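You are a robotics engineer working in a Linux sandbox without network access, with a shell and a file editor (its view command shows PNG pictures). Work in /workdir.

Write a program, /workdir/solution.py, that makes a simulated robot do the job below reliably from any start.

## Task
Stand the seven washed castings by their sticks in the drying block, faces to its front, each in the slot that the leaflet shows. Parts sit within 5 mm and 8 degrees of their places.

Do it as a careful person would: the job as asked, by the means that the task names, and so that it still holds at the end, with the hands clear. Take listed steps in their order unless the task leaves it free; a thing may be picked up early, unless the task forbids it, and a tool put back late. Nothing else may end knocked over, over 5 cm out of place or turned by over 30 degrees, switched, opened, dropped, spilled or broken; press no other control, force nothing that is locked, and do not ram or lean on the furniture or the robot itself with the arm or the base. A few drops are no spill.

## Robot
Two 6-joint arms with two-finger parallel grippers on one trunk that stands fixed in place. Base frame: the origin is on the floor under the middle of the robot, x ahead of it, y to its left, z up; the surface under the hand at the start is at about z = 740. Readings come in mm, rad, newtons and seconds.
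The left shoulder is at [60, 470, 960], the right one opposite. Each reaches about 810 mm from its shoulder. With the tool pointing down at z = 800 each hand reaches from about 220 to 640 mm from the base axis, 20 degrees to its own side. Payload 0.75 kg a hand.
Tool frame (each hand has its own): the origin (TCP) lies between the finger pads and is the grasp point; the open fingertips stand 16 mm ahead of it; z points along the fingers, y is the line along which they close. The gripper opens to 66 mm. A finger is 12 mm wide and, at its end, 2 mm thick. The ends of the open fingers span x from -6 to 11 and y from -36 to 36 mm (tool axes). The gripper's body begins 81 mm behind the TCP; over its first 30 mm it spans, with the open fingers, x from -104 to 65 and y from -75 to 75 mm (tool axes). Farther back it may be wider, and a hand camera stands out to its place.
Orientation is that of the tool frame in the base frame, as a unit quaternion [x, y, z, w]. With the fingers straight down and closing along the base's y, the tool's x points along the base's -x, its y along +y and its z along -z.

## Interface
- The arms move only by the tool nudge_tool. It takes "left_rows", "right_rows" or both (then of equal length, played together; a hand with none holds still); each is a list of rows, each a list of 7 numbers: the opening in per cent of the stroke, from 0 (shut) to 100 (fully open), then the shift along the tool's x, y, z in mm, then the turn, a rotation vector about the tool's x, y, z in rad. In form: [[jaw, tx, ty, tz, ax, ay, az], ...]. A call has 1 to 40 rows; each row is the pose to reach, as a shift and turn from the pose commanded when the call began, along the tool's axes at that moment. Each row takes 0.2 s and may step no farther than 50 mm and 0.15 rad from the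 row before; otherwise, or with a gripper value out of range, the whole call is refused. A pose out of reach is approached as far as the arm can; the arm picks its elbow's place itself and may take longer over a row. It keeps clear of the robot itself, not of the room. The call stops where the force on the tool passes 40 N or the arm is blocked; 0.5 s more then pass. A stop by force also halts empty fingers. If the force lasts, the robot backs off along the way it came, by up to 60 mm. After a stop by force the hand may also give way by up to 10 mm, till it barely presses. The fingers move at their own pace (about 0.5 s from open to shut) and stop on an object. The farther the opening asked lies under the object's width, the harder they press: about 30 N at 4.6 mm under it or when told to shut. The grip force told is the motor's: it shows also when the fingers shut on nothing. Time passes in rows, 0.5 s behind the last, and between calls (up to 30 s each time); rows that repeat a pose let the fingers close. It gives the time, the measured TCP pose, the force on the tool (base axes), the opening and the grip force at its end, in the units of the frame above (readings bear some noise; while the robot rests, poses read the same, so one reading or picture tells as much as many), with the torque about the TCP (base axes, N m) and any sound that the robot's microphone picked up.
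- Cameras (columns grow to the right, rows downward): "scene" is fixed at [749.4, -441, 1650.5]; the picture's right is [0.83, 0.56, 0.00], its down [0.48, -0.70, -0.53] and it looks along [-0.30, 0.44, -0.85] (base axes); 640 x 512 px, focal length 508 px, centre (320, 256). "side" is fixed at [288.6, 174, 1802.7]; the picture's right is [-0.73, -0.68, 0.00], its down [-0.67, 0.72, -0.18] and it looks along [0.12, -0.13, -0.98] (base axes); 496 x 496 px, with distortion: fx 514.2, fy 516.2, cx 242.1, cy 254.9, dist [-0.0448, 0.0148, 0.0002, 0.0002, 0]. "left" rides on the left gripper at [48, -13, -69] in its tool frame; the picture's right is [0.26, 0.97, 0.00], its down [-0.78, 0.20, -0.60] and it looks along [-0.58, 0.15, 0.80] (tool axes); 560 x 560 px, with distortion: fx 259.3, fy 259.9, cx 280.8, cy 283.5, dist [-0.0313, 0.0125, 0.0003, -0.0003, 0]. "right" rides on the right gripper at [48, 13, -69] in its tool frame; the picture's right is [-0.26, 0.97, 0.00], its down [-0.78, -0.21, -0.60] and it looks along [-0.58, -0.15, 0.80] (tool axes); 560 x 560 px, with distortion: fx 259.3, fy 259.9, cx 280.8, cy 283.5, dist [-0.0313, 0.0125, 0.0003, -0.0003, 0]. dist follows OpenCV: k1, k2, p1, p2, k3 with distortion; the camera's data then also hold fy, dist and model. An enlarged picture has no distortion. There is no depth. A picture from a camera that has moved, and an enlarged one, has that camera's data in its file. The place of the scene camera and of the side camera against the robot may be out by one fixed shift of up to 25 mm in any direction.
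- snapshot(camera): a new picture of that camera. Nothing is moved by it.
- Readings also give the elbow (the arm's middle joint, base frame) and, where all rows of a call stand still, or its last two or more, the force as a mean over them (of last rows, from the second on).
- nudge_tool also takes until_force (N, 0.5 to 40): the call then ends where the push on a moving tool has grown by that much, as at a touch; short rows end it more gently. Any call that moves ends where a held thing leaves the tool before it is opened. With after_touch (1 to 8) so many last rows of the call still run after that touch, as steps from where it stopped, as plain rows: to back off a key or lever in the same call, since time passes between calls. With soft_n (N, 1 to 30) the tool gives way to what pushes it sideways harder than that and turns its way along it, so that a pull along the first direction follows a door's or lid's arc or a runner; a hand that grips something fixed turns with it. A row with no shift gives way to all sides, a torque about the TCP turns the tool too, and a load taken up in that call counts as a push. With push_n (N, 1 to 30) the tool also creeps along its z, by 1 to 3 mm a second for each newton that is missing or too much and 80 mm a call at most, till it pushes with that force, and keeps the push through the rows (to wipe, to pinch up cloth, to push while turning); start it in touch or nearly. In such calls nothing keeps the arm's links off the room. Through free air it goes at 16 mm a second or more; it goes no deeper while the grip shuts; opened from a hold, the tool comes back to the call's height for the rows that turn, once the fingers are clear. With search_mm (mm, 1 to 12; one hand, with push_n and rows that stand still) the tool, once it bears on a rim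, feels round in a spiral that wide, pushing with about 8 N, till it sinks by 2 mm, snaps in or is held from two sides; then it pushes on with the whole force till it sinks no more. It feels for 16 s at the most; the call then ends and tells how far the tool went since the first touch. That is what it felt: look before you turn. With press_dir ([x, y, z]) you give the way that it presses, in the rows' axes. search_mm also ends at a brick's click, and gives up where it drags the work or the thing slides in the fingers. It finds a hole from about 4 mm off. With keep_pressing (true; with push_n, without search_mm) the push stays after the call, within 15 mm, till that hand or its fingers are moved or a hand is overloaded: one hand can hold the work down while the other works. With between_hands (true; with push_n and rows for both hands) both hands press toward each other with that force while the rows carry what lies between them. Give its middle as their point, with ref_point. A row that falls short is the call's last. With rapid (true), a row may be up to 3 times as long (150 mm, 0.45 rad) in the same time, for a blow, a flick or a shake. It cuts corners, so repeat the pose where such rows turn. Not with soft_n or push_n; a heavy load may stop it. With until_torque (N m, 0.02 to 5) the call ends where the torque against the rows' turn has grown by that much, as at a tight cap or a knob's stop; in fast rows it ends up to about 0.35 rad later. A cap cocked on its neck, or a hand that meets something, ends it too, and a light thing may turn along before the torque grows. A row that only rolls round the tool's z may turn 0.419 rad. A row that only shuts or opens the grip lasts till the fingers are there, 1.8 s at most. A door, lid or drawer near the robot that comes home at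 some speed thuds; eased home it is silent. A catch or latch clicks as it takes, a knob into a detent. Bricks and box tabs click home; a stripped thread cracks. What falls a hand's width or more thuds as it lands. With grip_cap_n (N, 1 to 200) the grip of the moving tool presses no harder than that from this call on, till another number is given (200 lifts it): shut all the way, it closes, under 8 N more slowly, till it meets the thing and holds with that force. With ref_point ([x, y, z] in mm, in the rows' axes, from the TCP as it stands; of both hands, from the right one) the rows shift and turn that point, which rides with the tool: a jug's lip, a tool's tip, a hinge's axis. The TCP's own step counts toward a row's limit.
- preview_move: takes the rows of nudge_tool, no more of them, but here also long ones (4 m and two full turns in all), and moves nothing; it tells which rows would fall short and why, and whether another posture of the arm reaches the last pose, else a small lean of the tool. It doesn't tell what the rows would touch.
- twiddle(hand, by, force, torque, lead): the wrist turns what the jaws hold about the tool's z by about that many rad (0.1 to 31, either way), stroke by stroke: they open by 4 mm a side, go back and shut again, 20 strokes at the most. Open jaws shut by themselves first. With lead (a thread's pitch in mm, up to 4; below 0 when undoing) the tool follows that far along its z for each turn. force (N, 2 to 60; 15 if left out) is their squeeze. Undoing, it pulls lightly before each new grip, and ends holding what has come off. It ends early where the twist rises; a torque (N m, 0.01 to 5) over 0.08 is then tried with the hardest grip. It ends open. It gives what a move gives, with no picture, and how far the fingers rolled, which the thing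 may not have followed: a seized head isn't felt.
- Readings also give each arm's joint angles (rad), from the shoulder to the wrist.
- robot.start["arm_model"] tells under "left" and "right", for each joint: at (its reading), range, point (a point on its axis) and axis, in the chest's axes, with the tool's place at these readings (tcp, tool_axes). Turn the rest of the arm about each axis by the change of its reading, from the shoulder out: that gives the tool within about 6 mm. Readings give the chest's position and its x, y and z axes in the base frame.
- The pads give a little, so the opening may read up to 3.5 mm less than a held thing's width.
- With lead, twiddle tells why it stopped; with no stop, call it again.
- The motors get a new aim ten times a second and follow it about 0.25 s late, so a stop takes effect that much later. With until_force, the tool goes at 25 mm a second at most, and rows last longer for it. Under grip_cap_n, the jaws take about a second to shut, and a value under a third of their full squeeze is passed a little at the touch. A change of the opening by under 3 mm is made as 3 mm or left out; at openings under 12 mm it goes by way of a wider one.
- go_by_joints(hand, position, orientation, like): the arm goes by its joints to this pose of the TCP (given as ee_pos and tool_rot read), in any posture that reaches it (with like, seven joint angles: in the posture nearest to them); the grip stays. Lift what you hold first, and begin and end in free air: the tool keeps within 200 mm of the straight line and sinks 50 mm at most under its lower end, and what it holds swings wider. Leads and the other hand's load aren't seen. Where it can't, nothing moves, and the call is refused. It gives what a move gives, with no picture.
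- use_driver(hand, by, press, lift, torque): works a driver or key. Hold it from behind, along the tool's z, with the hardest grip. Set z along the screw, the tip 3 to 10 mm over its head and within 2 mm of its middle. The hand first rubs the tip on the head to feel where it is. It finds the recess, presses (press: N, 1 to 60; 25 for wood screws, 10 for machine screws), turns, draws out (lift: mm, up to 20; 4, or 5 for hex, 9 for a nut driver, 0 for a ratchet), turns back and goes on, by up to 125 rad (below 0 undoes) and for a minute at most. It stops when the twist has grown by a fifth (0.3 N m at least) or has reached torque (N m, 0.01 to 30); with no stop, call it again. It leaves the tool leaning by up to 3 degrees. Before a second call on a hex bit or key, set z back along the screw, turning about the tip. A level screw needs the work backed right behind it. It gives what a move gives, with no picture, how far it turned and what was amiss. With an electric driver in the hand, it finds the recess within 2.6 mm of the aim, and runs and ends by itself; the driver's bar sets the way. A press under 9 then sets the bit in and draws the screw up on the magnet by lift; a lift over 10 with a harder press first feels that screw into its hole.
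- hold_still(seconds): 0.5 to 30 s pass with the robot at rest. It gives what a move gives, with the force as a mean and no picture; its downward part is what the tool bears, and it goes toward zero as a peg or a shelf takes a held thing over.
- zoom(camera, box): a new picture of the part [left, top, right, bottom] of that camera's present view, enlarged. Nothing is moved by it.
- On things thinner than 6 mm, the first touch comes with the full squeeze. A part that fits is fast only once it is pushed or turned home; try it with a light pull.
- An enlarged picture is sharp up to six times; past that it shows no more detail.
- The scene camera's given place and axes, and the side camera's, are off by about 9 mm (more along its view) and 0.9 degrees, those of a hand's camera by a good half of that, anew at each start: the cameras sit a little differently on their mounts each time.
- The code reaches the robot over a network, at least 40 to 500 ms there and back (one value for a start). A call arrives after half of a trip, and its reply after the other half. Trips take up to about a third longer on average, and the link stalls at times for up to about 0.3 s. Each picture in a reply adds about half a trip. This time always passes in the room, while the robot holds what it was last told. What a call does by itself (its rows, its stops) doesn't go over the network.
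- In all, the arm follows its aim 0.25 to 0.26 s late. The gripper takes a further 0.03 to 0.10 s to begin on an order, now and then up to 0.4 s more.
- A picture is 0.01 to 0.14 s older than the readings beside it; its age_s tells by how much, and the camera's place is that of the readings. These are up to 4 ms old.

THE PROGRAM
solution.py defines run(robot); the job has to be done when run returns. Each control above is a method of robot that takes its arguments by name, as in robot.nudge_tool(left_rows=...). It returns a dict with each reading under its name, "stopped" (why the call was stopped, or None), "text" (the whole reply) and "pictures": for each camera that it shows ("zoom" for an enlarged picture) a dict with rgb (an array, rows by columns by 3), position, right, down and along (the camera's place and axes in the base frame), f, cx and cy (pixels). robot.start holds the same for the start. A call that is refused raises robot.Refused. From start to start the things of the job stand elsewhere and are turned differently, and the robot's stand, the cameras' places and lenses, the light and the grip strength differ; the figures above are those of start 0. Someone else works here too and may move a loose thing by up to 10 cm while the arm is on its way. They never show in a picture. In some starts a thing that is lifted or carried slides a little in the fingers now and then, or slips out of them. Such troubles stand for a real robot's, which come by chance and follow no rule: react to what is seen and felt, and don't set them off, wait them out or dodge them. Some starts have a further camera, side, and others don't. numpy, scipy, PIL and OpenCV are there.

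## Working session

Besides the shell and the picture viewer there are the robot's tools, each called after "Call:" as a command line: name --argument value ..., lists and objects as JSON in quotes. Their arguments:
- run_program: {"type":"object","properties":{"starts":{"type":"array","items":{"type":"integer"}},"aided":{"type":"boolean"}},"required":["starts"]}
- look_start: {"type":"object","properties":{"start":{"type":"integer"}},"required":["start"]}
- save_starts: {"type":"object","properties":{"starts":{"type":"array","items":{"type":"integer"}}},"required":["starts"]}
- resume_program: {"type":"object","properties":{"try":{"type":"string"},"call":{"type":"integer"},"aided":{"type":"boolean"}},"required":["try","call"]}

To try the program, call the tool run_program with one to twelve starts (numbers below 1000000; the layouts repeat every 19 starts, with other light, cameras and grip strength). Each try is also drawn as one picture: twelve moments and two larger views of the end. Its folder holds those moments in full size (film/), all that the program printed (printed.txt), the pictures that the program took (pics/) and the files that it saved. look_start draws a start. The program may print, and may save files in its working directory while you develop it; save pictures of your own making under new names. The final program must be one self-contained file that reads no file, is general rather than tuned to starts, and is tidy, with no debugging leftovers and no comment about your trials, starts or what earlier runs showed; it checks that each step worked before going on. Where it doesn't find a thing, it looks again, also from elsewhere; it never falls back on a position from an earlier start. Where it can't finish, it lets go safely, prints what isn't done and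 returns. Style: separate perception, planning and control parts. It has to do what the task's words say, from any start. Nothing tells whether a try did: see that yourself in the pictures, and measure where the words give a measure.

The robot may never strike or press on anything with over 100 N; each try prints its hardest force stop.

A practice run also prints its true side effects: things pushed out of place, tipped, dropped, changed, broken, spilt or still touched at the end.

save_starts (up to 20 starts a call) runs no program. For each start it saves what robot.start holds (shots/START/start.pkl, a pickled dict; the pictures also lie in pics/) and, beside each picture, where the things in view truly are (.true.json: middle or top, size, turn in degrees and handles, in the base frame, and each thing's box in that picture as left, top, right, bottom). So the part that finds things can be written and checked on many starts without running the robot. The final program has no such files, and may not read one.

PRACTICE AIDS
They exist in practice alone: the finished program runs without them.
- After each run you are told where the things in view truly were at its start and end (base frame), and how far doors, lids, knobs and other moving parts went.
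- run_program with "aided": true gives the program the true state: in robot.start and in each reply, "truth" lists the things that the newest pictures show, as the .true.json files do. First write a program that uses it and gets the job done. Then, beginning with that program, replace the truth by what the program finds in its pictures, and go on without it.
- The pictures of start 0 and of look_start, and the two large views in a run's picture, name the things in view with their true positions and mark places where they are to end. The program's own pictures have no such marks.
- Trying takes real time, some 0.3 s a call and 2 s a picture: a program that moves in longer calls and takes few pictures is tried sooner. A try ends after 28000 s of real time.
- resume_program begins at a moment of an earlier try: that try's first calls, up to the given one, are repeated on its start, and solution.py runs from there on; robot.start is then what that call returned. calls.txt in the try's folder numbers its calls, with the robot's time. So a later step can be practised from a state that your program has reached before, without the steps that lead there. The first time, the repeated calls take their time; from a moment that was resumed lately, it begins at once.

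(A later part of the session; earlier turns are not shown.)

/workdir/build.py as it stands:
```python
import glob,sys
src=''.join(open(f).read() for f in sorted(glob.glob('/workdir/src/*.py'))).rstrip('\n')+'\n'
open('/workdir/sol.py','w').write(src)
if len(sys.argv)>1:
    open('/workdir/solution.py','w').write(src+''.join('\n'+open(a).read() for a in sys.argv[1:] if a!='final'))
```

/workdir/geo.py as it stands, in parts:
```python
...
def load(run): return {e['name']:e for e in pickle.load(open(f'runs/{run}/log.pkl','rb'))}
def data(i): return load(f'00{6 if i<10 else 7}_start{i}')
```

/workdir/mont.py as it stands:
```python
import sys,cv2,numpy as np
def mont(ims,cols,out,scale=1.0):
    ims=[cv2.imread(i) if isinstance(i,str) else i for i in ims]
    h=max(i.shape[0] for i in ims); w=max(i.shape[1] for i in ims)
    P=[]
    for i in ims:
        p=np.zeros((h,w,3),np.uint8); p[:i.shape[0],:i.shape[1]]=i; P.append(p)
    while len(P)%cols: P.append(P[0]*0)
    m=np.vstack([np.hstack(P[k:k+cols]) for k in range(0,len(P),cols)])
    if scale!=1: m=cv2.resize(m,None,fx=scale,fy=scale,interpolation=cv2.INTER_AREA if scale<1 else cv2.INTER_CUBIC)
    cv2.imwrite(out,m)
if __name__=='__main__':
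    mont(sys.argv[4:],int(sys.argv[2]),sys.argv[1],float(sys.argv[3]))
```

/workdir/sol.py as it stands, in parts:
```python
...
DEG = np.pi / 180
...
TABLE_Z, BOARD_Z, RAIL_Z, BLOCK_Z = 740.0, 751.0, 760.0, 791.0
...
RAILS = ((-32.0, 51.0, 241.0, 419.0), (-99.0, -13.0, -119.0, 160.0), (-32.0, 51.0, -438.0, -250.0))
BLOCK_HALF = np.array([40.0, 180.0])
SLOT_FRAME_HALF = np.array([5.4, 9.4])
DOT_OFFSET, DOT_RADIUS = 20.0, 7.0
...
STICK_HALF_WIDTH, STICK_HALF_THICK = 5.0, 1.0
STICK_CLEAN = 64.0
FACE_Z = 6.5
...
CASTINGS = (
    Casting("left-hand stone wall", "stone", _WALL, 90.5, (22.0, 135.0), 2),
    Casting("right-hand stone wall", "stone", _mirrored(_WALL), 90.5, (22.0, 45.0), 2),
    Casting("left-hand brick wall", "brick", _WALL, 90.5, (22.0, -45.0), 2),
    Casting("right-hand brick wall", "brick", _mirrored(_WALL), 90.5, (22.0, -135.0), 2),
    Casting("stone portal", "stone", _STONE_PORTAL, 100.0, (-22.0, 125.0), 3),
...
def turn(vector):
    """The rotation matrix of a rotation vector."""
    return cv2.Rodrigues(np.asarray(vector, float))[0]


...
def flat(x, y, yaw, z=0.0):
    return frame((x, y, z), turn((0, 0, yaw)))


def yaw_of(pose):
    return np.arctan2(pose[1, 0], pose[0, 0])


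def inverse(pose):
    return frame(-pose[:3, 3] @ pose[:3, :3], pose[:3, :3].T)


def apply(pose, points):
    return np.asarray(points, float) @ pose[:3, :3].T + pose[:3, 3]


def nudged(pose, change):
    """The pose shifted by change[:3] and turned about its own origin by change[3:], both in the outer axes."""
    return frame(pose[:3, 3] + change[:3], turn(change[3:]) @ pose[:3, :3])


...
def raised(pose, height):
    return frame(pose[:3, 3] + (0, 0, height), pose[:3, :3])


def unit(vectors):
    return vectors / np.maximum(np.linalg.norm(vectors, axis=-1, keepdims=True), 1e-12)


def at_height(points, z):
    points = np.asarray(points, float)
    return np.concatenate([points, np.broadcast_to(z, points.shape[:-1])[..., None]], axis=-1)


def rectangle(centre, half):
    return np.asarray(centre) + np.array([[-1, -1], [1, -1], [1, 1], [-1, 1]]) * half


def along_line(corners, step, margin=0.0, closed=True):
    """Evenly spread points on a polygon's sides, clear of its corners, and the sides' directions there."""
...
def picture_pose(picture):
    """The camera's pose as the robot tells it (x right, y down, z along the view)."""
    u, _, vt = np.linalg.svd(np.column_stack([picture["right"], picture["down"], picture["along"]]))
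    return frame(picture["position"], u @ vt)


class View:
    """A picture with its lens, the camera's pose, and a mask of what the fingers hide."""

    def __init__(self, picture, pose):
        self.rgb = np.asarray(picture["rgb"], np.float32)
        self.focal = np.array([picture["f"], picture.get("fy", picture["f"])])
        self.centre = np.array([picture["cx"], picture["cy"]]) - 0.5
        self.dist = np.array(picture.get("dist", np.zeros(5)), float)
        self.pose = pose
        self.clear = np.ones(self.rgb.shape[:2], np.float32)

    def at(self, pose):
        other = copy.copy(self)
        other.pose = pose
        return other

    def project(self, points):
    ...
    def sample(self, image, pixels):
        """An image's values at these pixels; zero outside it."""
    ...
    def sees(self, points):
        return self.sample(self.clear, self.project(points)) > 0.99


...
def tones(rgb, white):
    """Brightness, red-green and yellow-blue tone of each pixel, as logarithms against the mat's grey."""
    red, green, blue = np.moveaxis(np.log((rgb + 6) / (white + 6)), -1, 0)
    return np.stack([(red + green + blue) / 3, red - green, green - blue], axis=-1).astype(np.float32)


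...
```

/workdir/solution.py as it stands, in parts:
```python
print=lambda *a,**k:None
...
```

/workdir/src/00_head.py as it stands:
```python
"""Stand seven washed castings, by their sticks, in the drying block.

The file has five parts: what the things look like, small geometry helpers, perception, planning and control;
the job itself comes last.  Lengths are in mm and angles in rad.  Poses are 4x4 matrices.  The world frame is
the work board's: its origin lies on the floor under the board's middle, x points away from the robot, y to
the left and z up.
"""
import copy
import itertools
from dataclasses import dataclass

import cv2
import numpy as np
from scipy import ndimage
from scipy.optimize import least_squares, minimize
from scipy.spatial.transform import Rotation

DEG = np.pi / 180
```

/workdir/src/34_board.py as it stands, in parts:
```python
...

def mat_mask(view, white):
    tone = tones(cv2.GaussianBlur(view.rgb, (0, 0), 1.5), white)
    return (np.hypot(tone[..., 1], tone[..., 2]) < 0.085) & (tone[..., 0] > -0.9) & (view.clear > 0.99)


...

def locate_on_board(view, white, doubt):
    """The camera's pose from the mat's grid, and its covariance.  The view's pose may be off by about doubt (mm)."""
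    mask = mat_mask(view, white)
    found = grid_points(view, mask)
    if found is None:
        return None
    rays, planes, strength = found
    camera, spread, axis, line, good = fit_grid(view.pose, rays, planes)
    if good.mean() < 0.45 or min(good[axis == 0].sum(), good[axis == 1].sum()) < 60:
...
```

View /workdir/v/a.png

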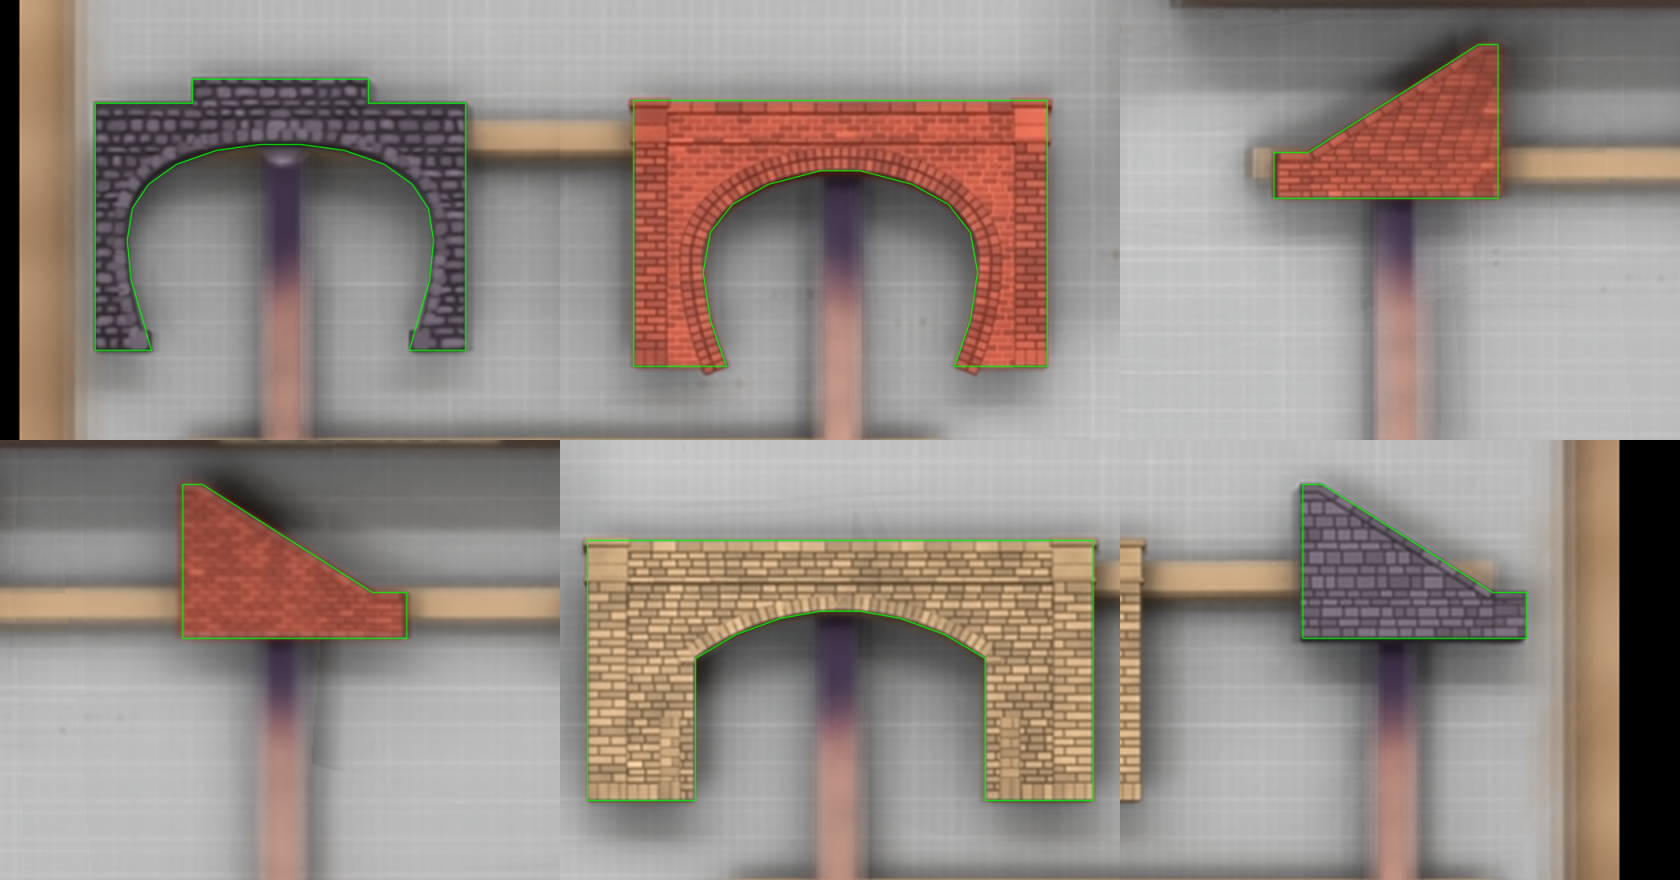

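```bash
cd /workdir && sed -i 's/^RAILS = .*/RAILS = ((-30.0, 52.0, 240.0, 420.0), (-100.0, -13.0, -120.0, 160.0), (-30.0, 52.0, -430.0, -250.0))/; s/^STICK_HALF_WIDTH, STICK_HALF_THICK = .*/STICK_HALF_WIDTH, STICK_HALF_THICK = 4.8, 1.0/' src/10_things.py && python build.py && cat > t_col.py <<'E'
from sol import *
from geo import data
import pickle
np.set_printoptions(suppress=True,linewidth=200,precision=2)
cams=pickle.load(open('v/cams.pkl','rb'))
def line(a,b,z,n=30): return at_height(np.linspace(a,b,n),z)
R={'mat':[line((-80,250),(-80,440),751),line((-80,-250),(-80,-440),751)],'matshadow':[line((20,160),(20,-120),751)],
'rail':[line((-30,280),(-30,380),760),line((-30,-290),(-30,-390),760),line((-100,-70),(-100,110),760)],
'stick':[line((-50,y),(0,y),762) for y in (395,265,-277,-405)]+[line((-105,y),(-55,y),762) for y in (125,20,-85)],
'purple':[line((22,y),(32,y),762) for y in (395,265,-277,-405)],
'stone':[line((53,355),(53,435),767),line((38,-385),(38,-425),767),line((-16,-65),(-16,-105),767)],
'brick':[line((50,220),(50,310),767),line((-16,105),(-16,145),767)],
'sand':[line((50,-220),(50,-330),767),line((0,-228),(50,-228),767)],
'block':[line((68,170),(68,-170),791)],'blockside':[line((28,170),(28,60),770),line((28,-170),(28,-60),770)],'table':[line((-150,440),(-150,-440),740),line((150,440),(150,250),740),line((150,-440),(150,-250),740)]}
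S={k:[] for k in R}
for i in range(19):
    L=data(i)
    for k in ('leftf0','leftf1','rightf0','rightf1','left2','right2'):
        if (i,k) not in cams or (i,k)==(15,'rightf0'): continue
        pose,w=cams[i,k]; v=View(L[k]['pic'],pose)
        dark=ndimage.binary_opening(cv2.GaussianBlur(v.rgb.max(2),(0,0),1.5)<0.36*w.mean(),iterations=2)
        lab,n=ndimage.label(dark); dark=np.isin(lab,np.nonzero(np.bincount(lab.ravel())>6000)[0][1:])
        v.clear=1-cv2.dilate(dark.astype(np.float32),np.ones((9,9)))
        T=tones(cv2.GaussianBlur(v.rgb,(0,0),1.5),w)
        for n,ls in R.items():
            for P in ls:
                P=P[v.sees(P)]
                if len(P)>10: S[n].append(np.median(v.sample(T,v.project(P)),0))
for n,a in S.items():
    a=np.array(a); print(f'{n:10s}',len(a),*[np.percentile(a[:,c],[1,10,50,90,99]) for c in range(3)])
E
python t_col.py
```

```text
mat        86 [-0.08 -0.05 -0.01  0.03  0.07] [-0. -0.  0.  0.  0.] [-0. -0.  0.  0.  0.]
matshadow  38 [-0.74 -0.64 -0.56 -0.46 -0.41] [-0.01 -0.    0.01  0.01  0.02] [-0.01 -0.01  0.01  0.01  0.03]
rail       141 [-0.26 -0.19 -0.09  0.04  0.07] [0.07 0.14 0.18 0.19 0.2 ] [0.17 0.19 0.25 0.27 0.29]
stick      292 [-0.35 -0.27 -0.17 -0.12 -0.04] [0.23 0.24 0.24 0.26 0.27] [0.09 0.1  0.11 0.12 0.13]
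purple     146 [-1.23 -1.11 -0.97 -0.88 -0.81] [0.16 0.2  0.21 0.23 0.24] [-0.36 -0.34 -0.33 -0.3  -0.24]
stone      108 [-0.87 -0.78 -0.61 -0.55 -0.5 ] [0.09 0.09 0.1  0.1  0.11] [-0.12 -0.11 -0.11 -0.1  -0.1 ]
brick      71 [-0.77 -0.65 -0.58 -0.46 -0.38] [0.66 0.67 0.69 0.71 0.73] [0.19 0.2  0.21 0.23 0.24]
sand       71 [-0.42 -0.34 -0.26 -0.22 -0.2 ] [0.17 0.18 0.18 0.19 0.2 ] [0.25 0.25 0.27 0.28 0.29]
block      32 [-0.56 -0.5  -0.45 -0.38 -0.35] [0.23 0.24 0.25 0.27 0.28] [0.13 0.13 0.16 0.18 0.19]
blockside  69 [-1.4  -1.18 -0.98 -0.91 -0.89] [0.17 0.18 0.21 0.27 0.3 ] [0.1  0.11 0.13 0.21 0.26]
table      107 [-0.35 -0.26 -0.14 -0.04  0.02] [0.18 0.19 0.19 0.21 0.22] [0.2  0.22 0.24 0.26 0.27]
```

```bash
cd /workdir && cat >> src/10_things.py <<'E'

# Brightness, red-green and yellow-blue tone against the mat (see tones), and how far each may stray.
COLOURS = {
    "stick": ((-0.2, 0.245, 0.11), (0.5, 0.06, 0.05)),
    "wash": ((-0.95, 0.21, -0.33), (0.6, 0.12, 0.12)),
    "stone": ((-0.65, 0.10, -0.11), (0.6, 0.06, 0.07)),
    "brick": ((-0.55, 0.69, 0.21), (0.7, 0.22, 0.14)),
    "sand": ((-0.3, 0.18, 0.27), (0.5, 0.08, 0.10)),
    "block": ((-0.5, 0.25, 0.16), (0.35, 0.08, 0.06)),
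}

# The outline that a hand's camera sees of a finger's end, in the tool frame, y counted from the pad outwards.
FINGER_OUTLINE = np.array([[12.2, 9.0, -4.0], [9.2, 2.4, 10.7], [7.5, 1.1, 16.2], [-2.9, 1.0, 16.1], [-9.7, 2.8, -4.0]])
FINGER_BODY = np.vstack([FINGER_OUTLINE, [[7.5, 3.0, 16.2], [19.0, 26.0, -42.0], [19.0, 1.0, -42.0], [-25.0, 5.0, -50.0],
                                          [-25.0, 30.0, -50.0]]])
FINGER_ROOT = np.array([[x, y, z] for x, z in ((20.0, -36.0), (0.0, -40.0), (22.0, -50.0)) for y in (6.0, 45.0)])
FULL_OPENING = 66.0
E
cat > src/32_edges.py <<'E'


# ---- fitting a model's edges to a picture ------------------------------------------------------------

def edge_points(view, image, points, ways, reach, blur):
    """Look across each edge, reach pixels to both sides, for the image's steepest step.

    A one-channel image has to fall towards the right of an edge's way; one of three channels may change in any
    way.  Gives the steps' pixels, the edges' normals and the steps' heights.
    """
    pixels = view.project(points)
    along = unit(view.project(points + 0.1 * ways) - pixels)
    normals = along[:, ::-1] * (-1, 1)
    margin = int(np.ceil(6 * blur))
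    offsets = np.arange(-2 * int(reach) - margin - 2, 2 * int(reach) + margin + 3) / 2
    spots = (pixels[:, None, None] + offsets[:, None, None] * normals[:, None, None]
             + np.linspace(-3, 3, 7)[:, None] * blur * along[:, None, None])
    slopes = ndimage.gaussian_filter1d(view.sample(image, spots).mean(axis=2), 2 * blur, axis=1, order=1) * 5 * blur
    slopes = -slopes if image.ndim == 2 else np.linalg.norm(slopes, axis=-1)
    clear = view.sample(view.clear, spots[:, :, 3]) > 0.99
    clear = ndimage.minimum_filter1d(clear, margin + 1, axis=1)[:, margin:-margin]
    slopes, offsets = slopes[:, margin:-margin], offsets[margin:-margin]
    peaks = (slopes[:, 1:-1] >= slopes[:, :-2]) & (slopes[:, 1:-1] > slopes[:, 2:]) & clear[:, 1:-1]
    merit = peaks * slopes[:, 1:-1] * np.exp(-0.5 * (offsets[1:-1] / reach) ** 2)
    rows, best = np.arange(len(points)), np.argmax(merit, axis=1) + 1
    before, peak, after = (slopes[rows, best + k] for k in (-1, 0, 1))
    shift = offsets[best] + 0.25 * (after - before) / np.maximum(2 * peak - before - after, 1e-9)
    heights = np.where((merit.max(axis=1) > 0) & clear[:, len(offsets) // 2], peak, 0.0)
    return pixels + normals * np.where(heights > 0, shift, 0)[:, None], normals, heights


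def derivative(function, at, steps):
    value = function(at)
    return np.column_stack([(function(at + step) - value) / step.sum() for step in np.diag(steps)])


def settle(misses, start, doubt, noise):
    """The change, with zero as its prior and doubt as that prior's covariance, that makes the misses small.

    Gives the change, its covariance and which of the misses fit.
    """
    change, firmness = start, np.linalg.inv(doubt)
    steps = 0.01 * np.sqrt(np.diag(doubt))
    for width in (8, 4, 2, 1.5, 1.5):
        values, slopes = misses(change) / noise, derivative(misses, change, steps) / np.reshape(noise, (-1, 1))
        weighted = slopes.T / (1 + (values / width) ** 2)
        spread = np.linalg.inv(weighted @ slopes + firmness)
        change = change - spread @ (weighted @ values + firmness @ change)
    return change, spread, np.abs(misses(change) / noise) < 2.5


def fit_edges(groups, doubt, reaches, noise=0.3):
    """Fit a model to pictures.

    Each group is (view, image, least step, model); model(change) gives its edge points, their ways and the view's
    pose.  reaches and noise are in mm.  Gives the change, its covariance and the share of each group that fits.
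    """
    change = np.zeros(len(doubt))
    for reach in reaches:
        found = []
        for view, image, least, model in groups:
            points, ways, pose = model(change)
            scale = view.focal[0] / np.median(np.linalg.norm(points - pose[:3, 3], axis=1))
            pixels, normals, heights = edge_points(view.at(pose), image, points, ways, max(2.0, reach * scale),
                                                   float(np.clip(0.1 * reach * scale, 1.0, 3.0)))
            found.append((heights > least, pixels, normals, scale, view.at(pose).sees(points).sum()))

        def misses(change):
            values = []
            for (view, _, _, model), (used, pixels, normals, scale, _) in zip(groups, found):
                points, _, pose = model(change)
                values.append(((view.at(pose).project(points) - pixels) * normals).sum(axis=1)[used] / scale)
            return np.concatenate(values)

        change, spread, fits = settle(misses, change, doubt, max(noise, reach / 6))
    counts = np.cumsum([used.sum() for used, *_ in found])[:-1]
    return change, spread, [part.sum() / max(seen, 0.3 * len(used)) for part, (used, *_, seen) in zip(np.split(fits, counts), found)]


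def spread_of(shift, angle):
    """The covariance of a pose that is in doubt by this shift and this angle along each axis."""
    return np.diag(np.r_[np.broadcast_to(shift, 3), np.broadcast_to(angle, 3)] ** 2)


# ---- the camera's place on the hand, from the fingers' outlines ----------------------------------------

def on_finger(points, opening, side):
    return (points + (0, opening / 2, 0)) * (1, side, 1)


def hide_fingers(view, mount, opening):
    """Mark in a hand camera's view what the fingers hide."""
    hidden = np.zeros(view.clear.shape, np.uint8)
    for side, shape in itertools.product((1, -1), (FINGER_BODY, FINGER_ROOT)):
        corners = on_finger(shape, opening, side)
        points = np.vstack([np.linspace(a, b, 5) for a, b in itertools.combinations(corners, 2)])
        cv2.fillConvexPoly(hidden, cv2.convexHull(np.int32(view.at(mount).project(points))), 1)
    margin = 2 * int(view.focal[0] / 130) + 1
    view.clear = 1 - cv2.dilate(hidden, np.ones((margin, margin))).astype(np.float32)


def locate_mount(views, openings):
    """The camera's pose in the tool frame, from views, in that frame, of the fingers before something bright."""
    points, ways = along_line(FINGER_OUTLINE, 2.5, 0.5, closed=False)
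    greys = [cv2.GaussianBlur(view.rgb.mean(axis=2), (0, 0), 1.0) for view in views]
    greys = [np.minimum(grey / np.percentile(grey, 70), 0.7) for grey in greys]

    def contrast(shift):
        total = 0.0
        for view, grey, opening, side in ((*seen, side) for seen in zip(views, greys, openings) for side in (1, -1)):
            moved, edge = view.at(nudged(view.pose, np.r_[shift, 0, 0, 0])), on_finger(points, opening, side)
            pixels = moved.project(edge)
            across = side * unit(moved.project(edge + 0.1 * ways * (1, side, 1)) - pixels)[:, ::-1] * (-1, 1)
            steps = np.array([4, 8, 14])[:, None, None] * across
            total += ((view.sample(grey, pixels + steps) - view.sample(grey, pixels - steps))
                      * view.sample(view.clear, pixels - steps)).sum()
        return total

    sight = views[0].pose[:3, :3]
    tries = itertools.product(np.arange(-12, 13, 2), np.arange(-12, 13, 2), np.arange(-20, 21, 5))
    shift = max((sight @ np.array(shift) for shift in tries), key=contrast)
    start = nudged(views[0].pose, np.r_[shift, 0, 0, 0])
    groups = [(view, -side * grey, 0.1, lambda change, opening=opening, side=side:
               (on_finger(points, opening, side), ways * (1, side, 1), nudged(start, change)))
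              for view, grey, opening in zip(views, greys, openings) for side in (1, -1)]
    change, _, shares = fit_edges(groups, spread_of(6.0, 0.25 * DEG), (3.0, 1.5, 0.7), noise=0.15)
    return nudged(start, change) if min(shares) > 0.5 else None
E
python build.py; cat > t_mount.py <<'E'
from sol import *
from geo import data
from kin import pose
import pickle,time
np.set_printoptions(suppress=True,linewidth=200,precision=1)
p,C=pickle.load(open('v/fing.pkl','rb')); out={}; ims=[]
for i in range(19):
    L=data(i); s=''; t=time.time()
    for j,h in enumerate(('left','right')):
        e=L[h+'g1']; M=inverse(pose(e['r'],h))@picture_pose(e['pic']); v=View(e['pic'],M)
        m=locate_mount([v],[66]); out[i,h]=m
        if m is None: s+=' FAIL'; continue
        ref=nudged(M,C[2*i+j]*[1,1,1,DEG,DEG,DEG]); tips=np.array([[2,33,16],[2,-33,16]])
        s+=' '+str((apply(inverse(m),tips)-apply(inverse(ref),tips)).ravel())
        if i in(0,14):
            for k in ('0','g0'):
                v=View(L[h+k]['pic'],m); hide_fingers(v,m,L[h+k]['r'][h+'_opening']); im=v.rgb[...,::-1].copy(); im[...,1]+=60*(1-v.clear); ims.append(im.clip(0,255).astype(np.uint8))
    print(i,s,round(time.time()-t,1))
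pickle.dump(out,open('v/mounts.pkl','wb'))
from mont import mont; mont(ims,4,'v/a.png',.6)
E
python t_mount.py
```

```text
0  [-0.1 -0.2  0.1 -0.2 -0.2  0.7] [ 0.6  0.8 -2.   0.5  0.4 -2.3] 0.9
1  [-0.1  0.1 -0.2 -0.1  0.1  0.1] [-0.1  0.1 -0.3 -0.   0.1 -0.3] 0.9
2  [ 0.2  0.2 -0.2  0.3  0.3 -1. ] [ 0.3 -0.1  0.8  0.2 -0.2 -0.1] 0.9
3  [-0.1  0.4 -0.3 -0.1  0.3 -0.3] [ 0.2 -0.   0.3  0.1  0.1 -0.3] 0.9
4  [-0.1  0.4 -0.3 -0.   0.2 -0.2] [-0.3  0.3 -0.9 -0.1  0.4 -0.3] 0.9
5  [ 0.   0.1 -0.3  0.   0.1 -0.3] [-0.3  0.1 -0.7 -0.2  0.1 -0.1] 0.9
6  [ 0.   0.  -0.1  0.1  0.  -0.1] [-0.3  0.4 -1.  -0.2  0.4 -0.2] 0.9
7  [-0.1  0.2 -0.2 -0.1  0.   0.2] [ 0.1 -0.1  0.4  0.  -0.  -0.1] 0.9
8  [-0.2 -0.3 -0.1 -0.3 -0.1  0.4] [-0.2  0.5 -1.1 -0.1  0.4 -0.4] 0.8
9  [-0.4  0.9  0.5 -0.2  0.   0.5] [ 0.  -0.1 -0.   0.   0.  -0.4] 0.8
10  [ 0.1  0.1 -0.2  0.2  0.2 -0.7] [-0.1  0.1 -0.5 -0.1  0.1 -0.2] 0.9
11  [-0.1  0.2 -0.3 -0.2  0.1  0.2] [-0.2  0.1 -0.7 -0.1  0.2 -0.2] 0.9
12  [-0.2  0.1 -0.4 -0.3 -0.   0.5] [ 0.3  0.   0.4  0.2  0.1 -0.6] 0.9
13  [-0.   0.5 -0.7  0.   0.4 -0.7] [ 0.   0.1  0.   0.   0.3 -0.2] 0.8
14  [-0.1 -0.1 -0.2 -0.3 -0.1  0.4] [-0.3  0.4 -1.  -0.1  0.9 -0.6] 0.9
15  [-0.   0.1 -0.1 -0.1  0.   0.2] [ 0.4 -0.3  1.4  0.3 -0.5  0.9] 0.9
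16  [-0.1  0.2 -0.4 -0.1  0.1  0. ] [-0.   0.1 -0.2 -0.   0.1 -0.3] 0.9
17  [ 0.1 -0.  -0.3  0.2 -0.1 -0.5] [-0.   0.1 -0.2 -0.   0.1 -0.3] 0.9
18  [ 0.2  0.7 -0.9  0.3  0.4 -1.1] [ 0.2 -0.1  0.3  0.1  0.  -0.4] 0.9
```

View /workdir/v/a.png

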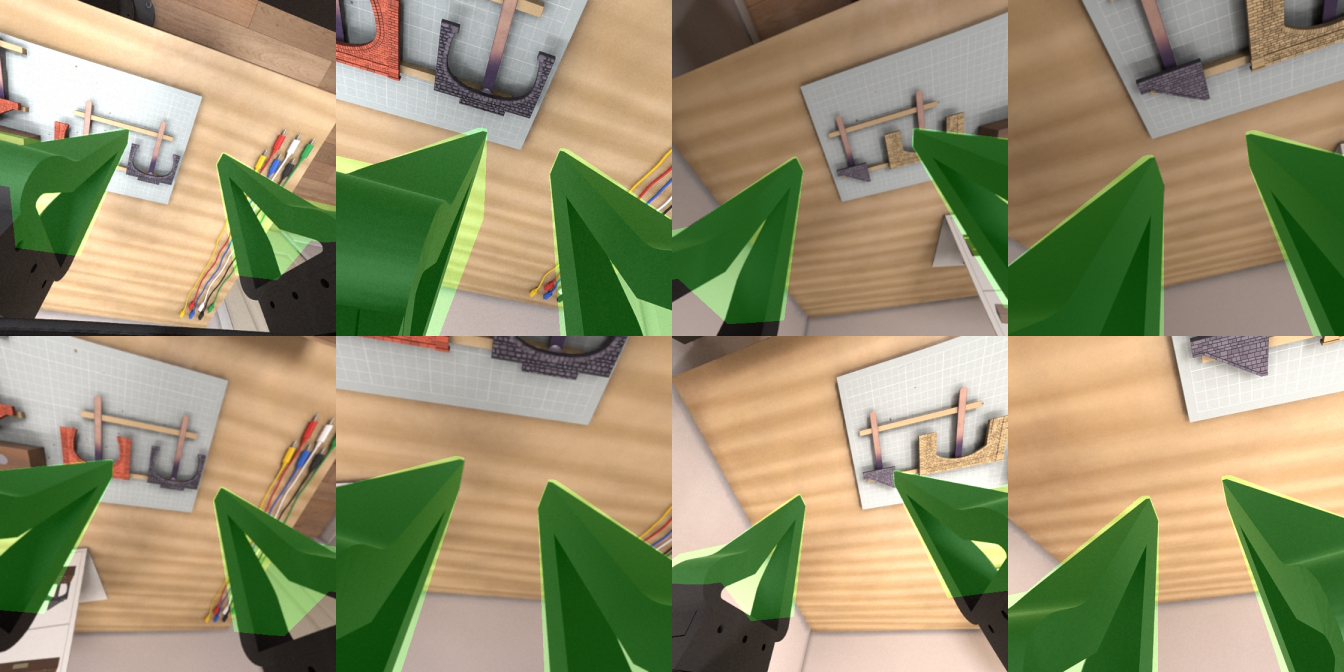

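```bash
cd /workdir && python - <<'E'
s=open('src/32_edges.py').read()
s=s.replace("    margin = 2 * int(view.focal[0] / 130) + 1\n","    hidden[max(0, int(view.centre[1] + 0.45 * view.focal[1])):] = 1\n    margin = 2 * int(view.focal[0] / 130) + 1\n")
open('src/32_edges.py','w').write(s)
s=open('src/20_geometry.py').read()
s+='''

def circle(centre, radius, start=0.0, end=2 * np.pi, count=17):
    angles = np.linspace(start, end, count)
    return np.asarray(centre) + radius * np.c_[np.cos(angles), np.sin(angles)]


def stick_outline(length):
    """The stick from its round tip up to this length, counter-clockwise as every outline here."""
    tip = circle((STICK_HALF_WIDTH, 0), STICK_HALF_WIDTH, np.pi / 2, 3 * np.pi / 2, 9)
    return np.vstack([(length, STICK_HALF_WIDTH), tip, (length, -STICK_HALF_WIDTH)])


def edges_of(outline, z, step, margin=0.0, closed=True):
    points, ways = along_line(outline, step, margin, closed)
    return at_height(points, z), at_height(ways, 0.0)
'''
open('src/20_geometry.py','w').write(s)
s=open('src/30_view.py').read()
s=s.replace('''    def __init__(self, picture, pose):
        self.rgb = np.asarray(picture["rgb"], np.float32)
''','''    def __init__(self, picture, pose):
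        self.rgb = np.asarray(picture["rgb"], np.float32)
        self.tone = None
''')
s+='''

def set_tones(view, cast):
    """Give a view its tones.  cast is the mat's colour in this camera; the exposure changes from picture to picture."""
    smooth = cv2.GaussianBlur(view.rgb, (0, 0), 1.0)
    tone = tones(smooth, cast)
    levels = tone[..., 0][(np.hypot(tone[..., 1], tone[..., 2]) < 0.05) & (view.clear > 0.99)]
    if len(levels) < 3000:
        levels = tone[..., 0][view.clear > 0.99] + 0.15
    view.tone = tones(smooth, cast * np.exp(np.percentile(levels, 70)))


def likeness(view, colour):
    """How well each pixel has this colour, from 0 to 1."""
    middle, stray = np.float32(COLOURS[colour])
    return 1 / (1 + (((view.tone - middle) / stray) ** 2).sum(axis=-1) ** 2)
'''
open('src/30_view.py','w').write(s)
s=open('src/34_board.py').read()
s=s.replace('''def mat_mask(view, white):
    tone = tones(cv2.GaussianBlur(view.rgb, (0, 0), 1.5), white)
''','''def mat_mask(view):
    tone = cv2.GaussianBlur(view.tone, (0, 0), 1.1)
''').replace("locate_on_board(view, white, doubt)","locate_on_board(view, doubt)").replace("mat_mask(view, white)","mat_mask(view)")
open('src/34_board.py','w').write(s)
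E
cat > src/36_find.py <<'E'


# ---- finding the castings and the block --------------------------------------------------------------

MAP_STEP = 2.0


def top_map(views, colours, z, centre, half):
    """A map of the plane at height z: +1 where the views show a colour, -1 where they don't, 0 where none looks."""
    corner = np.asarray(centre) - half
    cells = np.moveaxis(np.mgrid[:int(2 * half[0] / MAP_STEP), :int(2 * half[1] / MAP_STEP)], 0, -1)
    points = at_height(corner + MAP_STEP * cells, z)
    total, weights = np.zeros(points.shape[:2] + (len(colours),)), np.full(points.shape[:2], 1e-3)
    for view in views:
        weight = view.sees(points) * unit(view.pose[:3, 3] - points)[..., 2] ** 4
        maps = np.stack([likeness(view, colour) for colour in colours], axis=-1)
        total += weight[..., None] * (2 * view.sample(maps, view.project(points)) - 1)
        weights += weight
    return np.float32(total / weights[..., None]), corner


def stencil(patches, channels, yaw):
    """A pattern that rewards each patch's colour within it and punishes that colour just around it."""
    turned = [np.asarray(outline) @ turn((0, 0, yaw))[:2, :2].T / MAP_STEP for _, outline, _ in patches]
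    corner = np.floor(np.vstack(turned).min(axis=0)) - 5
    size = np.int32(np.vstack(turned).max(axis=0) - corner + 6)
    pattern = np.zeros((*size, channels), np.float32)
    for (channel, _, weight), outline in zip(patches, turned):
        fine = cv2.fillPoly(np.zeros(4 * size, np.float32), [np.int32(4 * (outline - corner)[:, ::-1] + 2)], 1)
        inside = cv2.resize(fine, tuple(size[::-1]), interpolation=cv2.INTER_AREA)
        around = cv2.dilate(inside, np.ones((7, 7))) - cv2.dilate(inside, np.ones((2, 2)))
        pattern[..., channel] += weight / 2 * (inside / inside.sum() - around / around.sum())
    return pattern, corner


def best_match(views, patches, z, centre, half, yaws):
    """The level pose at which patches of (colour, outline, weight) match the views best, and how well (up to 1)."""
    colours = sorted({colour for colour, _, _ in patches})
    patches = [(colours.index(colour), outline, weight) for colour, outline, weight in patches]
    extent = np.linalg.norm(np.vstack([outline for _, outline, _ in patches]), axis=1).max() + 16
    ground, origin = top_map(views, colours, z, centre, np.asarray(half) + extent)
    best = (-1.0, None)
    for yaw in yaws:
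        pattern, corner = stencil(patches, len(colours), yaw)
        scores = cv2.matchTemplate(ground, pattern, cv2.TM_CCORR)
        places = origin + MAP_STEP * (np.moveaxis(np.indices(scores.shape), 0, -1) - corner)
        scores[(np.abs(places - centre) > half).any(axis=-1)] = -1
        cell = np.unravel_index(np.argmax(scores), scores.shape)
        if scores[cell] > best[0]:
            best = (scores[cell], flat(*places[cell], yaw))
    return best


def on_rails(casting, pose):
    """Whether a casting that lies here rests level on a pair of rails."""
    ends = apply(pose, [(1, 0, 0), (casting.stick_top + 14, 0, 0)])
    return any(ends[0, 0] < near + 2 and ends[1, 0] > far - 2 and right + 3 < ends[:, 1].min() and ends[:, 1].max() < left - 3
               for near, far, right, left in RAILS)


def fit_casting(views, casting, pose, doubt, reaches):
    """Refine a casting's pose by its outline and its stick's.  Gives None where they aren't there."""
    shapes = ((casting.colour, edges_of(casting.outline, FACE_Z, 4.0, 0.8)),
              ("stick", edges_of(stick_outline(STICK_CLEAN - 4), STICK_HALF_THICK, 2.0, closed=False)))

    def model(view, points, ways):
        return lambda change: (apply(nudged(pose, change), points), ways @ pose[:3, :3].T, view.pose)

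    groups = [(view, likeness(view, colour), 0.15, model(view, *edges)) for view in views for colour, edges in shapes
              if view.sees(apply(pose, edges[0])).mean() > 0.3]
    if not groups:
        return None
    change, _, shares = fit_edges(groups, doubt, reaches, noise=0.4)
    return nudged(pose, change) if np.mean(shares) > 0.5 else None


def find_casting(views, casting, centre, half, yaws):
    """The pose of a casting that lies face up with its stick's tip within half of centre, or None."""
    patches = [(casting.colour, casting.outline, 0.55), ("stick", stick_outline(STICK_CLEAN), 0.35),
               ("wash", rectangle((casting.stick_top - 9, 0), np.array([8, STICK_HALF_WIDTH])), 0.1)]
    score, pose = best_match(views, patches, RAIL_Z + 4, centre, half, yaws)
    trace("match", casting.name, score)
    if score < 0.4:
        return None
    pose = raised(pose, RAIL_Z + STICK_HALF_THICK)
    if on_rails(casting, pose):
        doubt = spread_of((4, 4, 0.05), np.array([0.05, 0.05, 4]) * DEG)
    else:
        doubt = spread_of((6, 6, 8), np.array([5, 5, 4]) * DEG)
    return fit_casting(views, casting, pose, doubt, (6.0, 3.0, 1.5, 1.0))


def block_edges():
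    """The block's edges in its own frame: those of the slots' dark frames, and those of its top and its dots."""
    frames = [edges_of(rectangle(casting.slot, SLOT_FRAME_HALF), BLOCK_Z, 2.0, 1.0) for casting in CASTINGS]
    others = [edges_of(rectangle((0, 0), BLOCK_HALF), BLOCK_Z, 6.0, 3.0)]
    others += [edges_of(circle(np.add(casting.slot, (0, DOT_OFFSET)), DOT_RADIUS), BLOCK_Z, 9.0, closed=False)
               for casting in CASTINGS]
    return [tuple(np.vstack(column) for column in zip(*edges)) for edges in (frames, others)]


def block_groups(view, poses):
    """The groups for fit_edges that show the block; poses(change) gives the block's pose and the camera's."""
    def model(points, ways):
        def edges(change):
            block, camera = poses(change)
            return apply(block, points), ways @ block[:3, :3].T, camera
        return edges

    frames, others = block_edges()
    return [(view, -view.tone[..., 0], 0.05, model(*frames)), (view, view.tone * np.float32([1, 2, 2]), 0.05, model(*others))]


def match_block(views, centre, half, yaws):
    """The block's rough pose, or None."""
    patches = [("block", rectangle((0, 0), BLOCK_HALF), 0.6)]
    patches += [("block", rectangle(casting.slot, SLOT_FRAME_HALF), -0.03) for casting in CASTINGS]
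    patches += [("brick", circle(np.add(casting.slot, (0, DOT_OFFSET)), DOT_RADIUS), 0.06)
                for casting in CASTINGS if casting.colour == "brick"]
    score, pose = best_match(views, patches, BLOCK_Z, centre, half, yaws)
    trace("match block", score)
    return pose if score > 0.2 else None


def find_block(views, centre, half, yaws):
    """The block's pose from views whose own poses are known, or None."""
    pose = match_block(views, centre, half, yaws)
    if pose is None:
        return None
    views = [view for view in views if view.sees(apply(pose, block_edges()[0][0])).mean() > 0.1]
    groups = [group for view in views for group in block_groups(view, lambda c, view=view: (nudged(pose, c), view.pose))]
    if not groups:
        return None
    change, _, shares = fit_edges(groups, spread_of((5, 5, 0.05), np.array([1e-3, 1e-3, 2]) * DEG), (5.0, 2.5, 1.5), noise=0.5)
    trace("block shares", np.round(shares, 2))
    return nudged(pose, change) if np.mean(shares) > 0.4 else None
E
cat >> src/00_head.py <<'E'


def trace(*words):
    pass
E
python build.py; cat > t_find.py <<'E'
import sol
from sol import *
from geo import data
from t_board import truth
import pickle,time
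np.set_printoptions(suppress=True,linewidth=200,precision=1)
cams=pickle.load(open('v/cams.pkl','rb')); mounts=pickle.load(open('v/mounts.pkl','rb'))
sc=[]; sol.trace=lambda *a: sc.append(a[-1]) if 'match' in a[0] else None
tips=[(-113,-85),(-57,-405),(-113,125),(-113,20),(-57,395),(-57,265),(-57,-277)]
for i in range(19):
    L=data(i); V=[]; t=time.time(); sc.clear()
    for h in ('left','right'):
        for k,k2 in (('0','f0'),('1','f1'),('2','2')):
            if (i,h+k2) not in cams or (i,h+k2)==(15,'rightf0'): continue
            v=View(L[h+k]['pic'],cams[i,h+k2][0]); hide_fingers(v,mounts[i,h],66); set_tones(v,cams[i,h+'f1'][1]); V.append(v)
    s=''
    for c,tp in zip(CASTINGS,tips):
        p=find_casting(V,c,(0,0),np.array([200,520]),np.arange(-20,21,5)*DEG)
        s+=' None' if p is None else f' {p[0,3]-tp[0]:.1f},{p[1,3]-tp[1]:.1f},{yaw_of(p)/DEG:.1f}'
    b=find_block(V,(0,0),np.array([200,300]),np.arange(-20,21,2)*DEG)
    print(i,s,'B',None if b is None else (b[:2,3],round(yaw_of(b)/DEG,1)),np.int32(np.array(sc)*100),round(time.time()-t))
E
python t_find.py
```

```text
0  0.5,0.1,-0.2 1.1,0.3,0.2 0.8,-0.5,0.0 0.9,-0.0,0.3 None None None B (array([68.3, -0. ]), np.float64(0.1)) [73 73 70 71 63 66 75 59] 5
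1  0.3,-0.3,-0.1 0.4,0.5,0.4 0.6,-0.1,-0.3 0.7,-0.1,0.6 None None -0.0,0.2,-0.2 B (array([68.1, -0. ]), np.float64(0.0)) [76 71 75 75 67 74 76 59] 5
2  0.7,0.2,-0.3 0.5,-0.3,0.6 0.9,-0.2,-0.4 0.9,-0.0,0.6 1.4,-0.6,-0.3 None 0.9,0.3,-0.2 B (array([68.1,  0.1]), np.float64(0.0)) [77 75 77 77 67 75 77 48] 5
3  0.7,0.0,-0.3 0.6,-0.1,0.3 None 0.9,0.2,0.2 None None 0.9,0.4,-0.3 B (array([68.1, -0. ]), np.float64(0.0)) [76 75 74 74 65 73 78 56] 5
4  0.6,0.3,-0.4 0.8,-0.4,0.5 0.6,0.0,-0.2 0.8,0.1,0.2 None 1.2,-0.1,0.1 0.7,0.2,-0.1 B (array([68.1, -0. ]), np.float64(0.0)) [77 75 75 77 66 74 78 56] 5
5  0.4,-0.1,-0.2 0.4,0.2,0.9 0.5,0.1,-0.3 0.0,-0.1,0.8 None 0.5,0.4,-0.3 -1.1,-0.0,0.1 B (array([68. , -0.1]), np.float64(-0.0)) [74 73 76 75 65 74 77 52] 4
6  0.3,0.1,-0.2 1.2,-0.1,0.2 0.6,-0.0,-0.3 1.0,-0.4,0.2 None 0.5,-0.1,0.0 0.3,0.1,-0.2 B (array([68.2,  0. ]), np.float64(-0.0)) [76 75 74 75 62 74 77 62] 4
7  0.5,0.1,-0.2 1.1,-0.2,0.8 0.6,-0.1,-0.3 0.7,-0.1,0.4 1.3,-0.4,0.1 0.6,-0.1,-0.2 0.3,0.1,0.2 B (array([68.1,  0.1]), np.float64(0.0)) [76 75 75 75 63 74 78 59] 5
8  0.5,-0.0,-0.2 0.5,-0.2,0.2 0.7,0.0,-0.3 0.6,-0.0,0.2 None None 0.7,0.1,-0.2 B (array([68.1,  0. ]), np.float64(0.0)) [77 75 77 76 67 74 77 53] 5
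9  0.6,0.3,-0.3 0.8,-0.3,1.1 None 0.6,0.1,0.1 None None 1.1,0.3,-0.2 B (array([68.1,  0. ]), np.float64(0.0)) [75 73 74 74 62 73 74 50] 5
10  0.7,0.2,-0.3 0.7,-0.3,0.5 0.7,-0.2,-0.5 0.9,0.0,0.3 0.8,-0.2,-0.3 0.9,-0.1,0.1 0.8,0.0,0.0 B (array([68.1,  0. ]), np.float64(0.0)) [77 76 77 76 67 75 78 56] 5
11  0.6,0.1,-0.2 0.7,-0.1,0.1 0.7,0.0,-0.3 None None None None B (array([68. ,  0.1]), np.float64(0.1)) [74 73 72 72 64 71 75 50] 5
12  0.4,-0.1,-0.2 1.1,-0.1,0.1 0.6,-0.0,-0.3 0.9,0.1,0.4 None None 0.2,0.1,-0.3 B (array([68.2, -0. ]), np.float64(-0.0)) [76 73 71 68 63 71 77 40] 5
13  0.3,0.4,-0.3 1.1,-0.9,0.9 0.7,0.1,-0.7 0.4,-0.2,0.6 None 0.4,0.1,-0.0 0.8,0.4,-0.3 B (array([68., -0.]), np.float64(0.0)) [77 73 78 77 69 75 76 54] 5
14  0.6,-0.3,-0.0 0.6,-0.6,1.0 None None None None None B (array([68.1,  0.1]), np.float64(0.0)) [75 74 74 73 65 72 75 54] 5
15  0.1,0.1,-0.0 None 0.2,-0.1,-0.5 None 0.1,0.0,-0.3 0.0,0.1,-0.3 -0.5,0.5,-0.2 B (array([67.8,  0. ]), np.float64(-0.0)) [73 51 75 71 64 74 74 52] 4
16  None 0.8,-0.4,0.8 1.0,-0.1,-0.2 0.8,0.5,-0.1 None None 0.9,0.3,-0.4 B (array([68.2,  0.1]), np.float64(0.1)) [75 73 74 75 63 72 75 46] 5
17  0.5,-0.1,-0.2 0.8,-0.8,0.6 0.8,-0.1,-0.4 0.6,0.0,0.2 None None 0.8,0.2,-0.3 B (array([68.,  0.]), np.float64(0.0)) [75 74 74 74 66 73 75 47] 5
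18  0.6,0.0,-0.4 0.4,-1.4,2.4 0.8,0.2,-0.5 0.7,0.0,0.4 1.4,0.0,-0.5 0.8,-0.2,-0.0 0.6,0.5,-0.2 B (array([68., -0.]), np.float64(-0.0)) [76 64 78 76 67 77 76 53] 5
```

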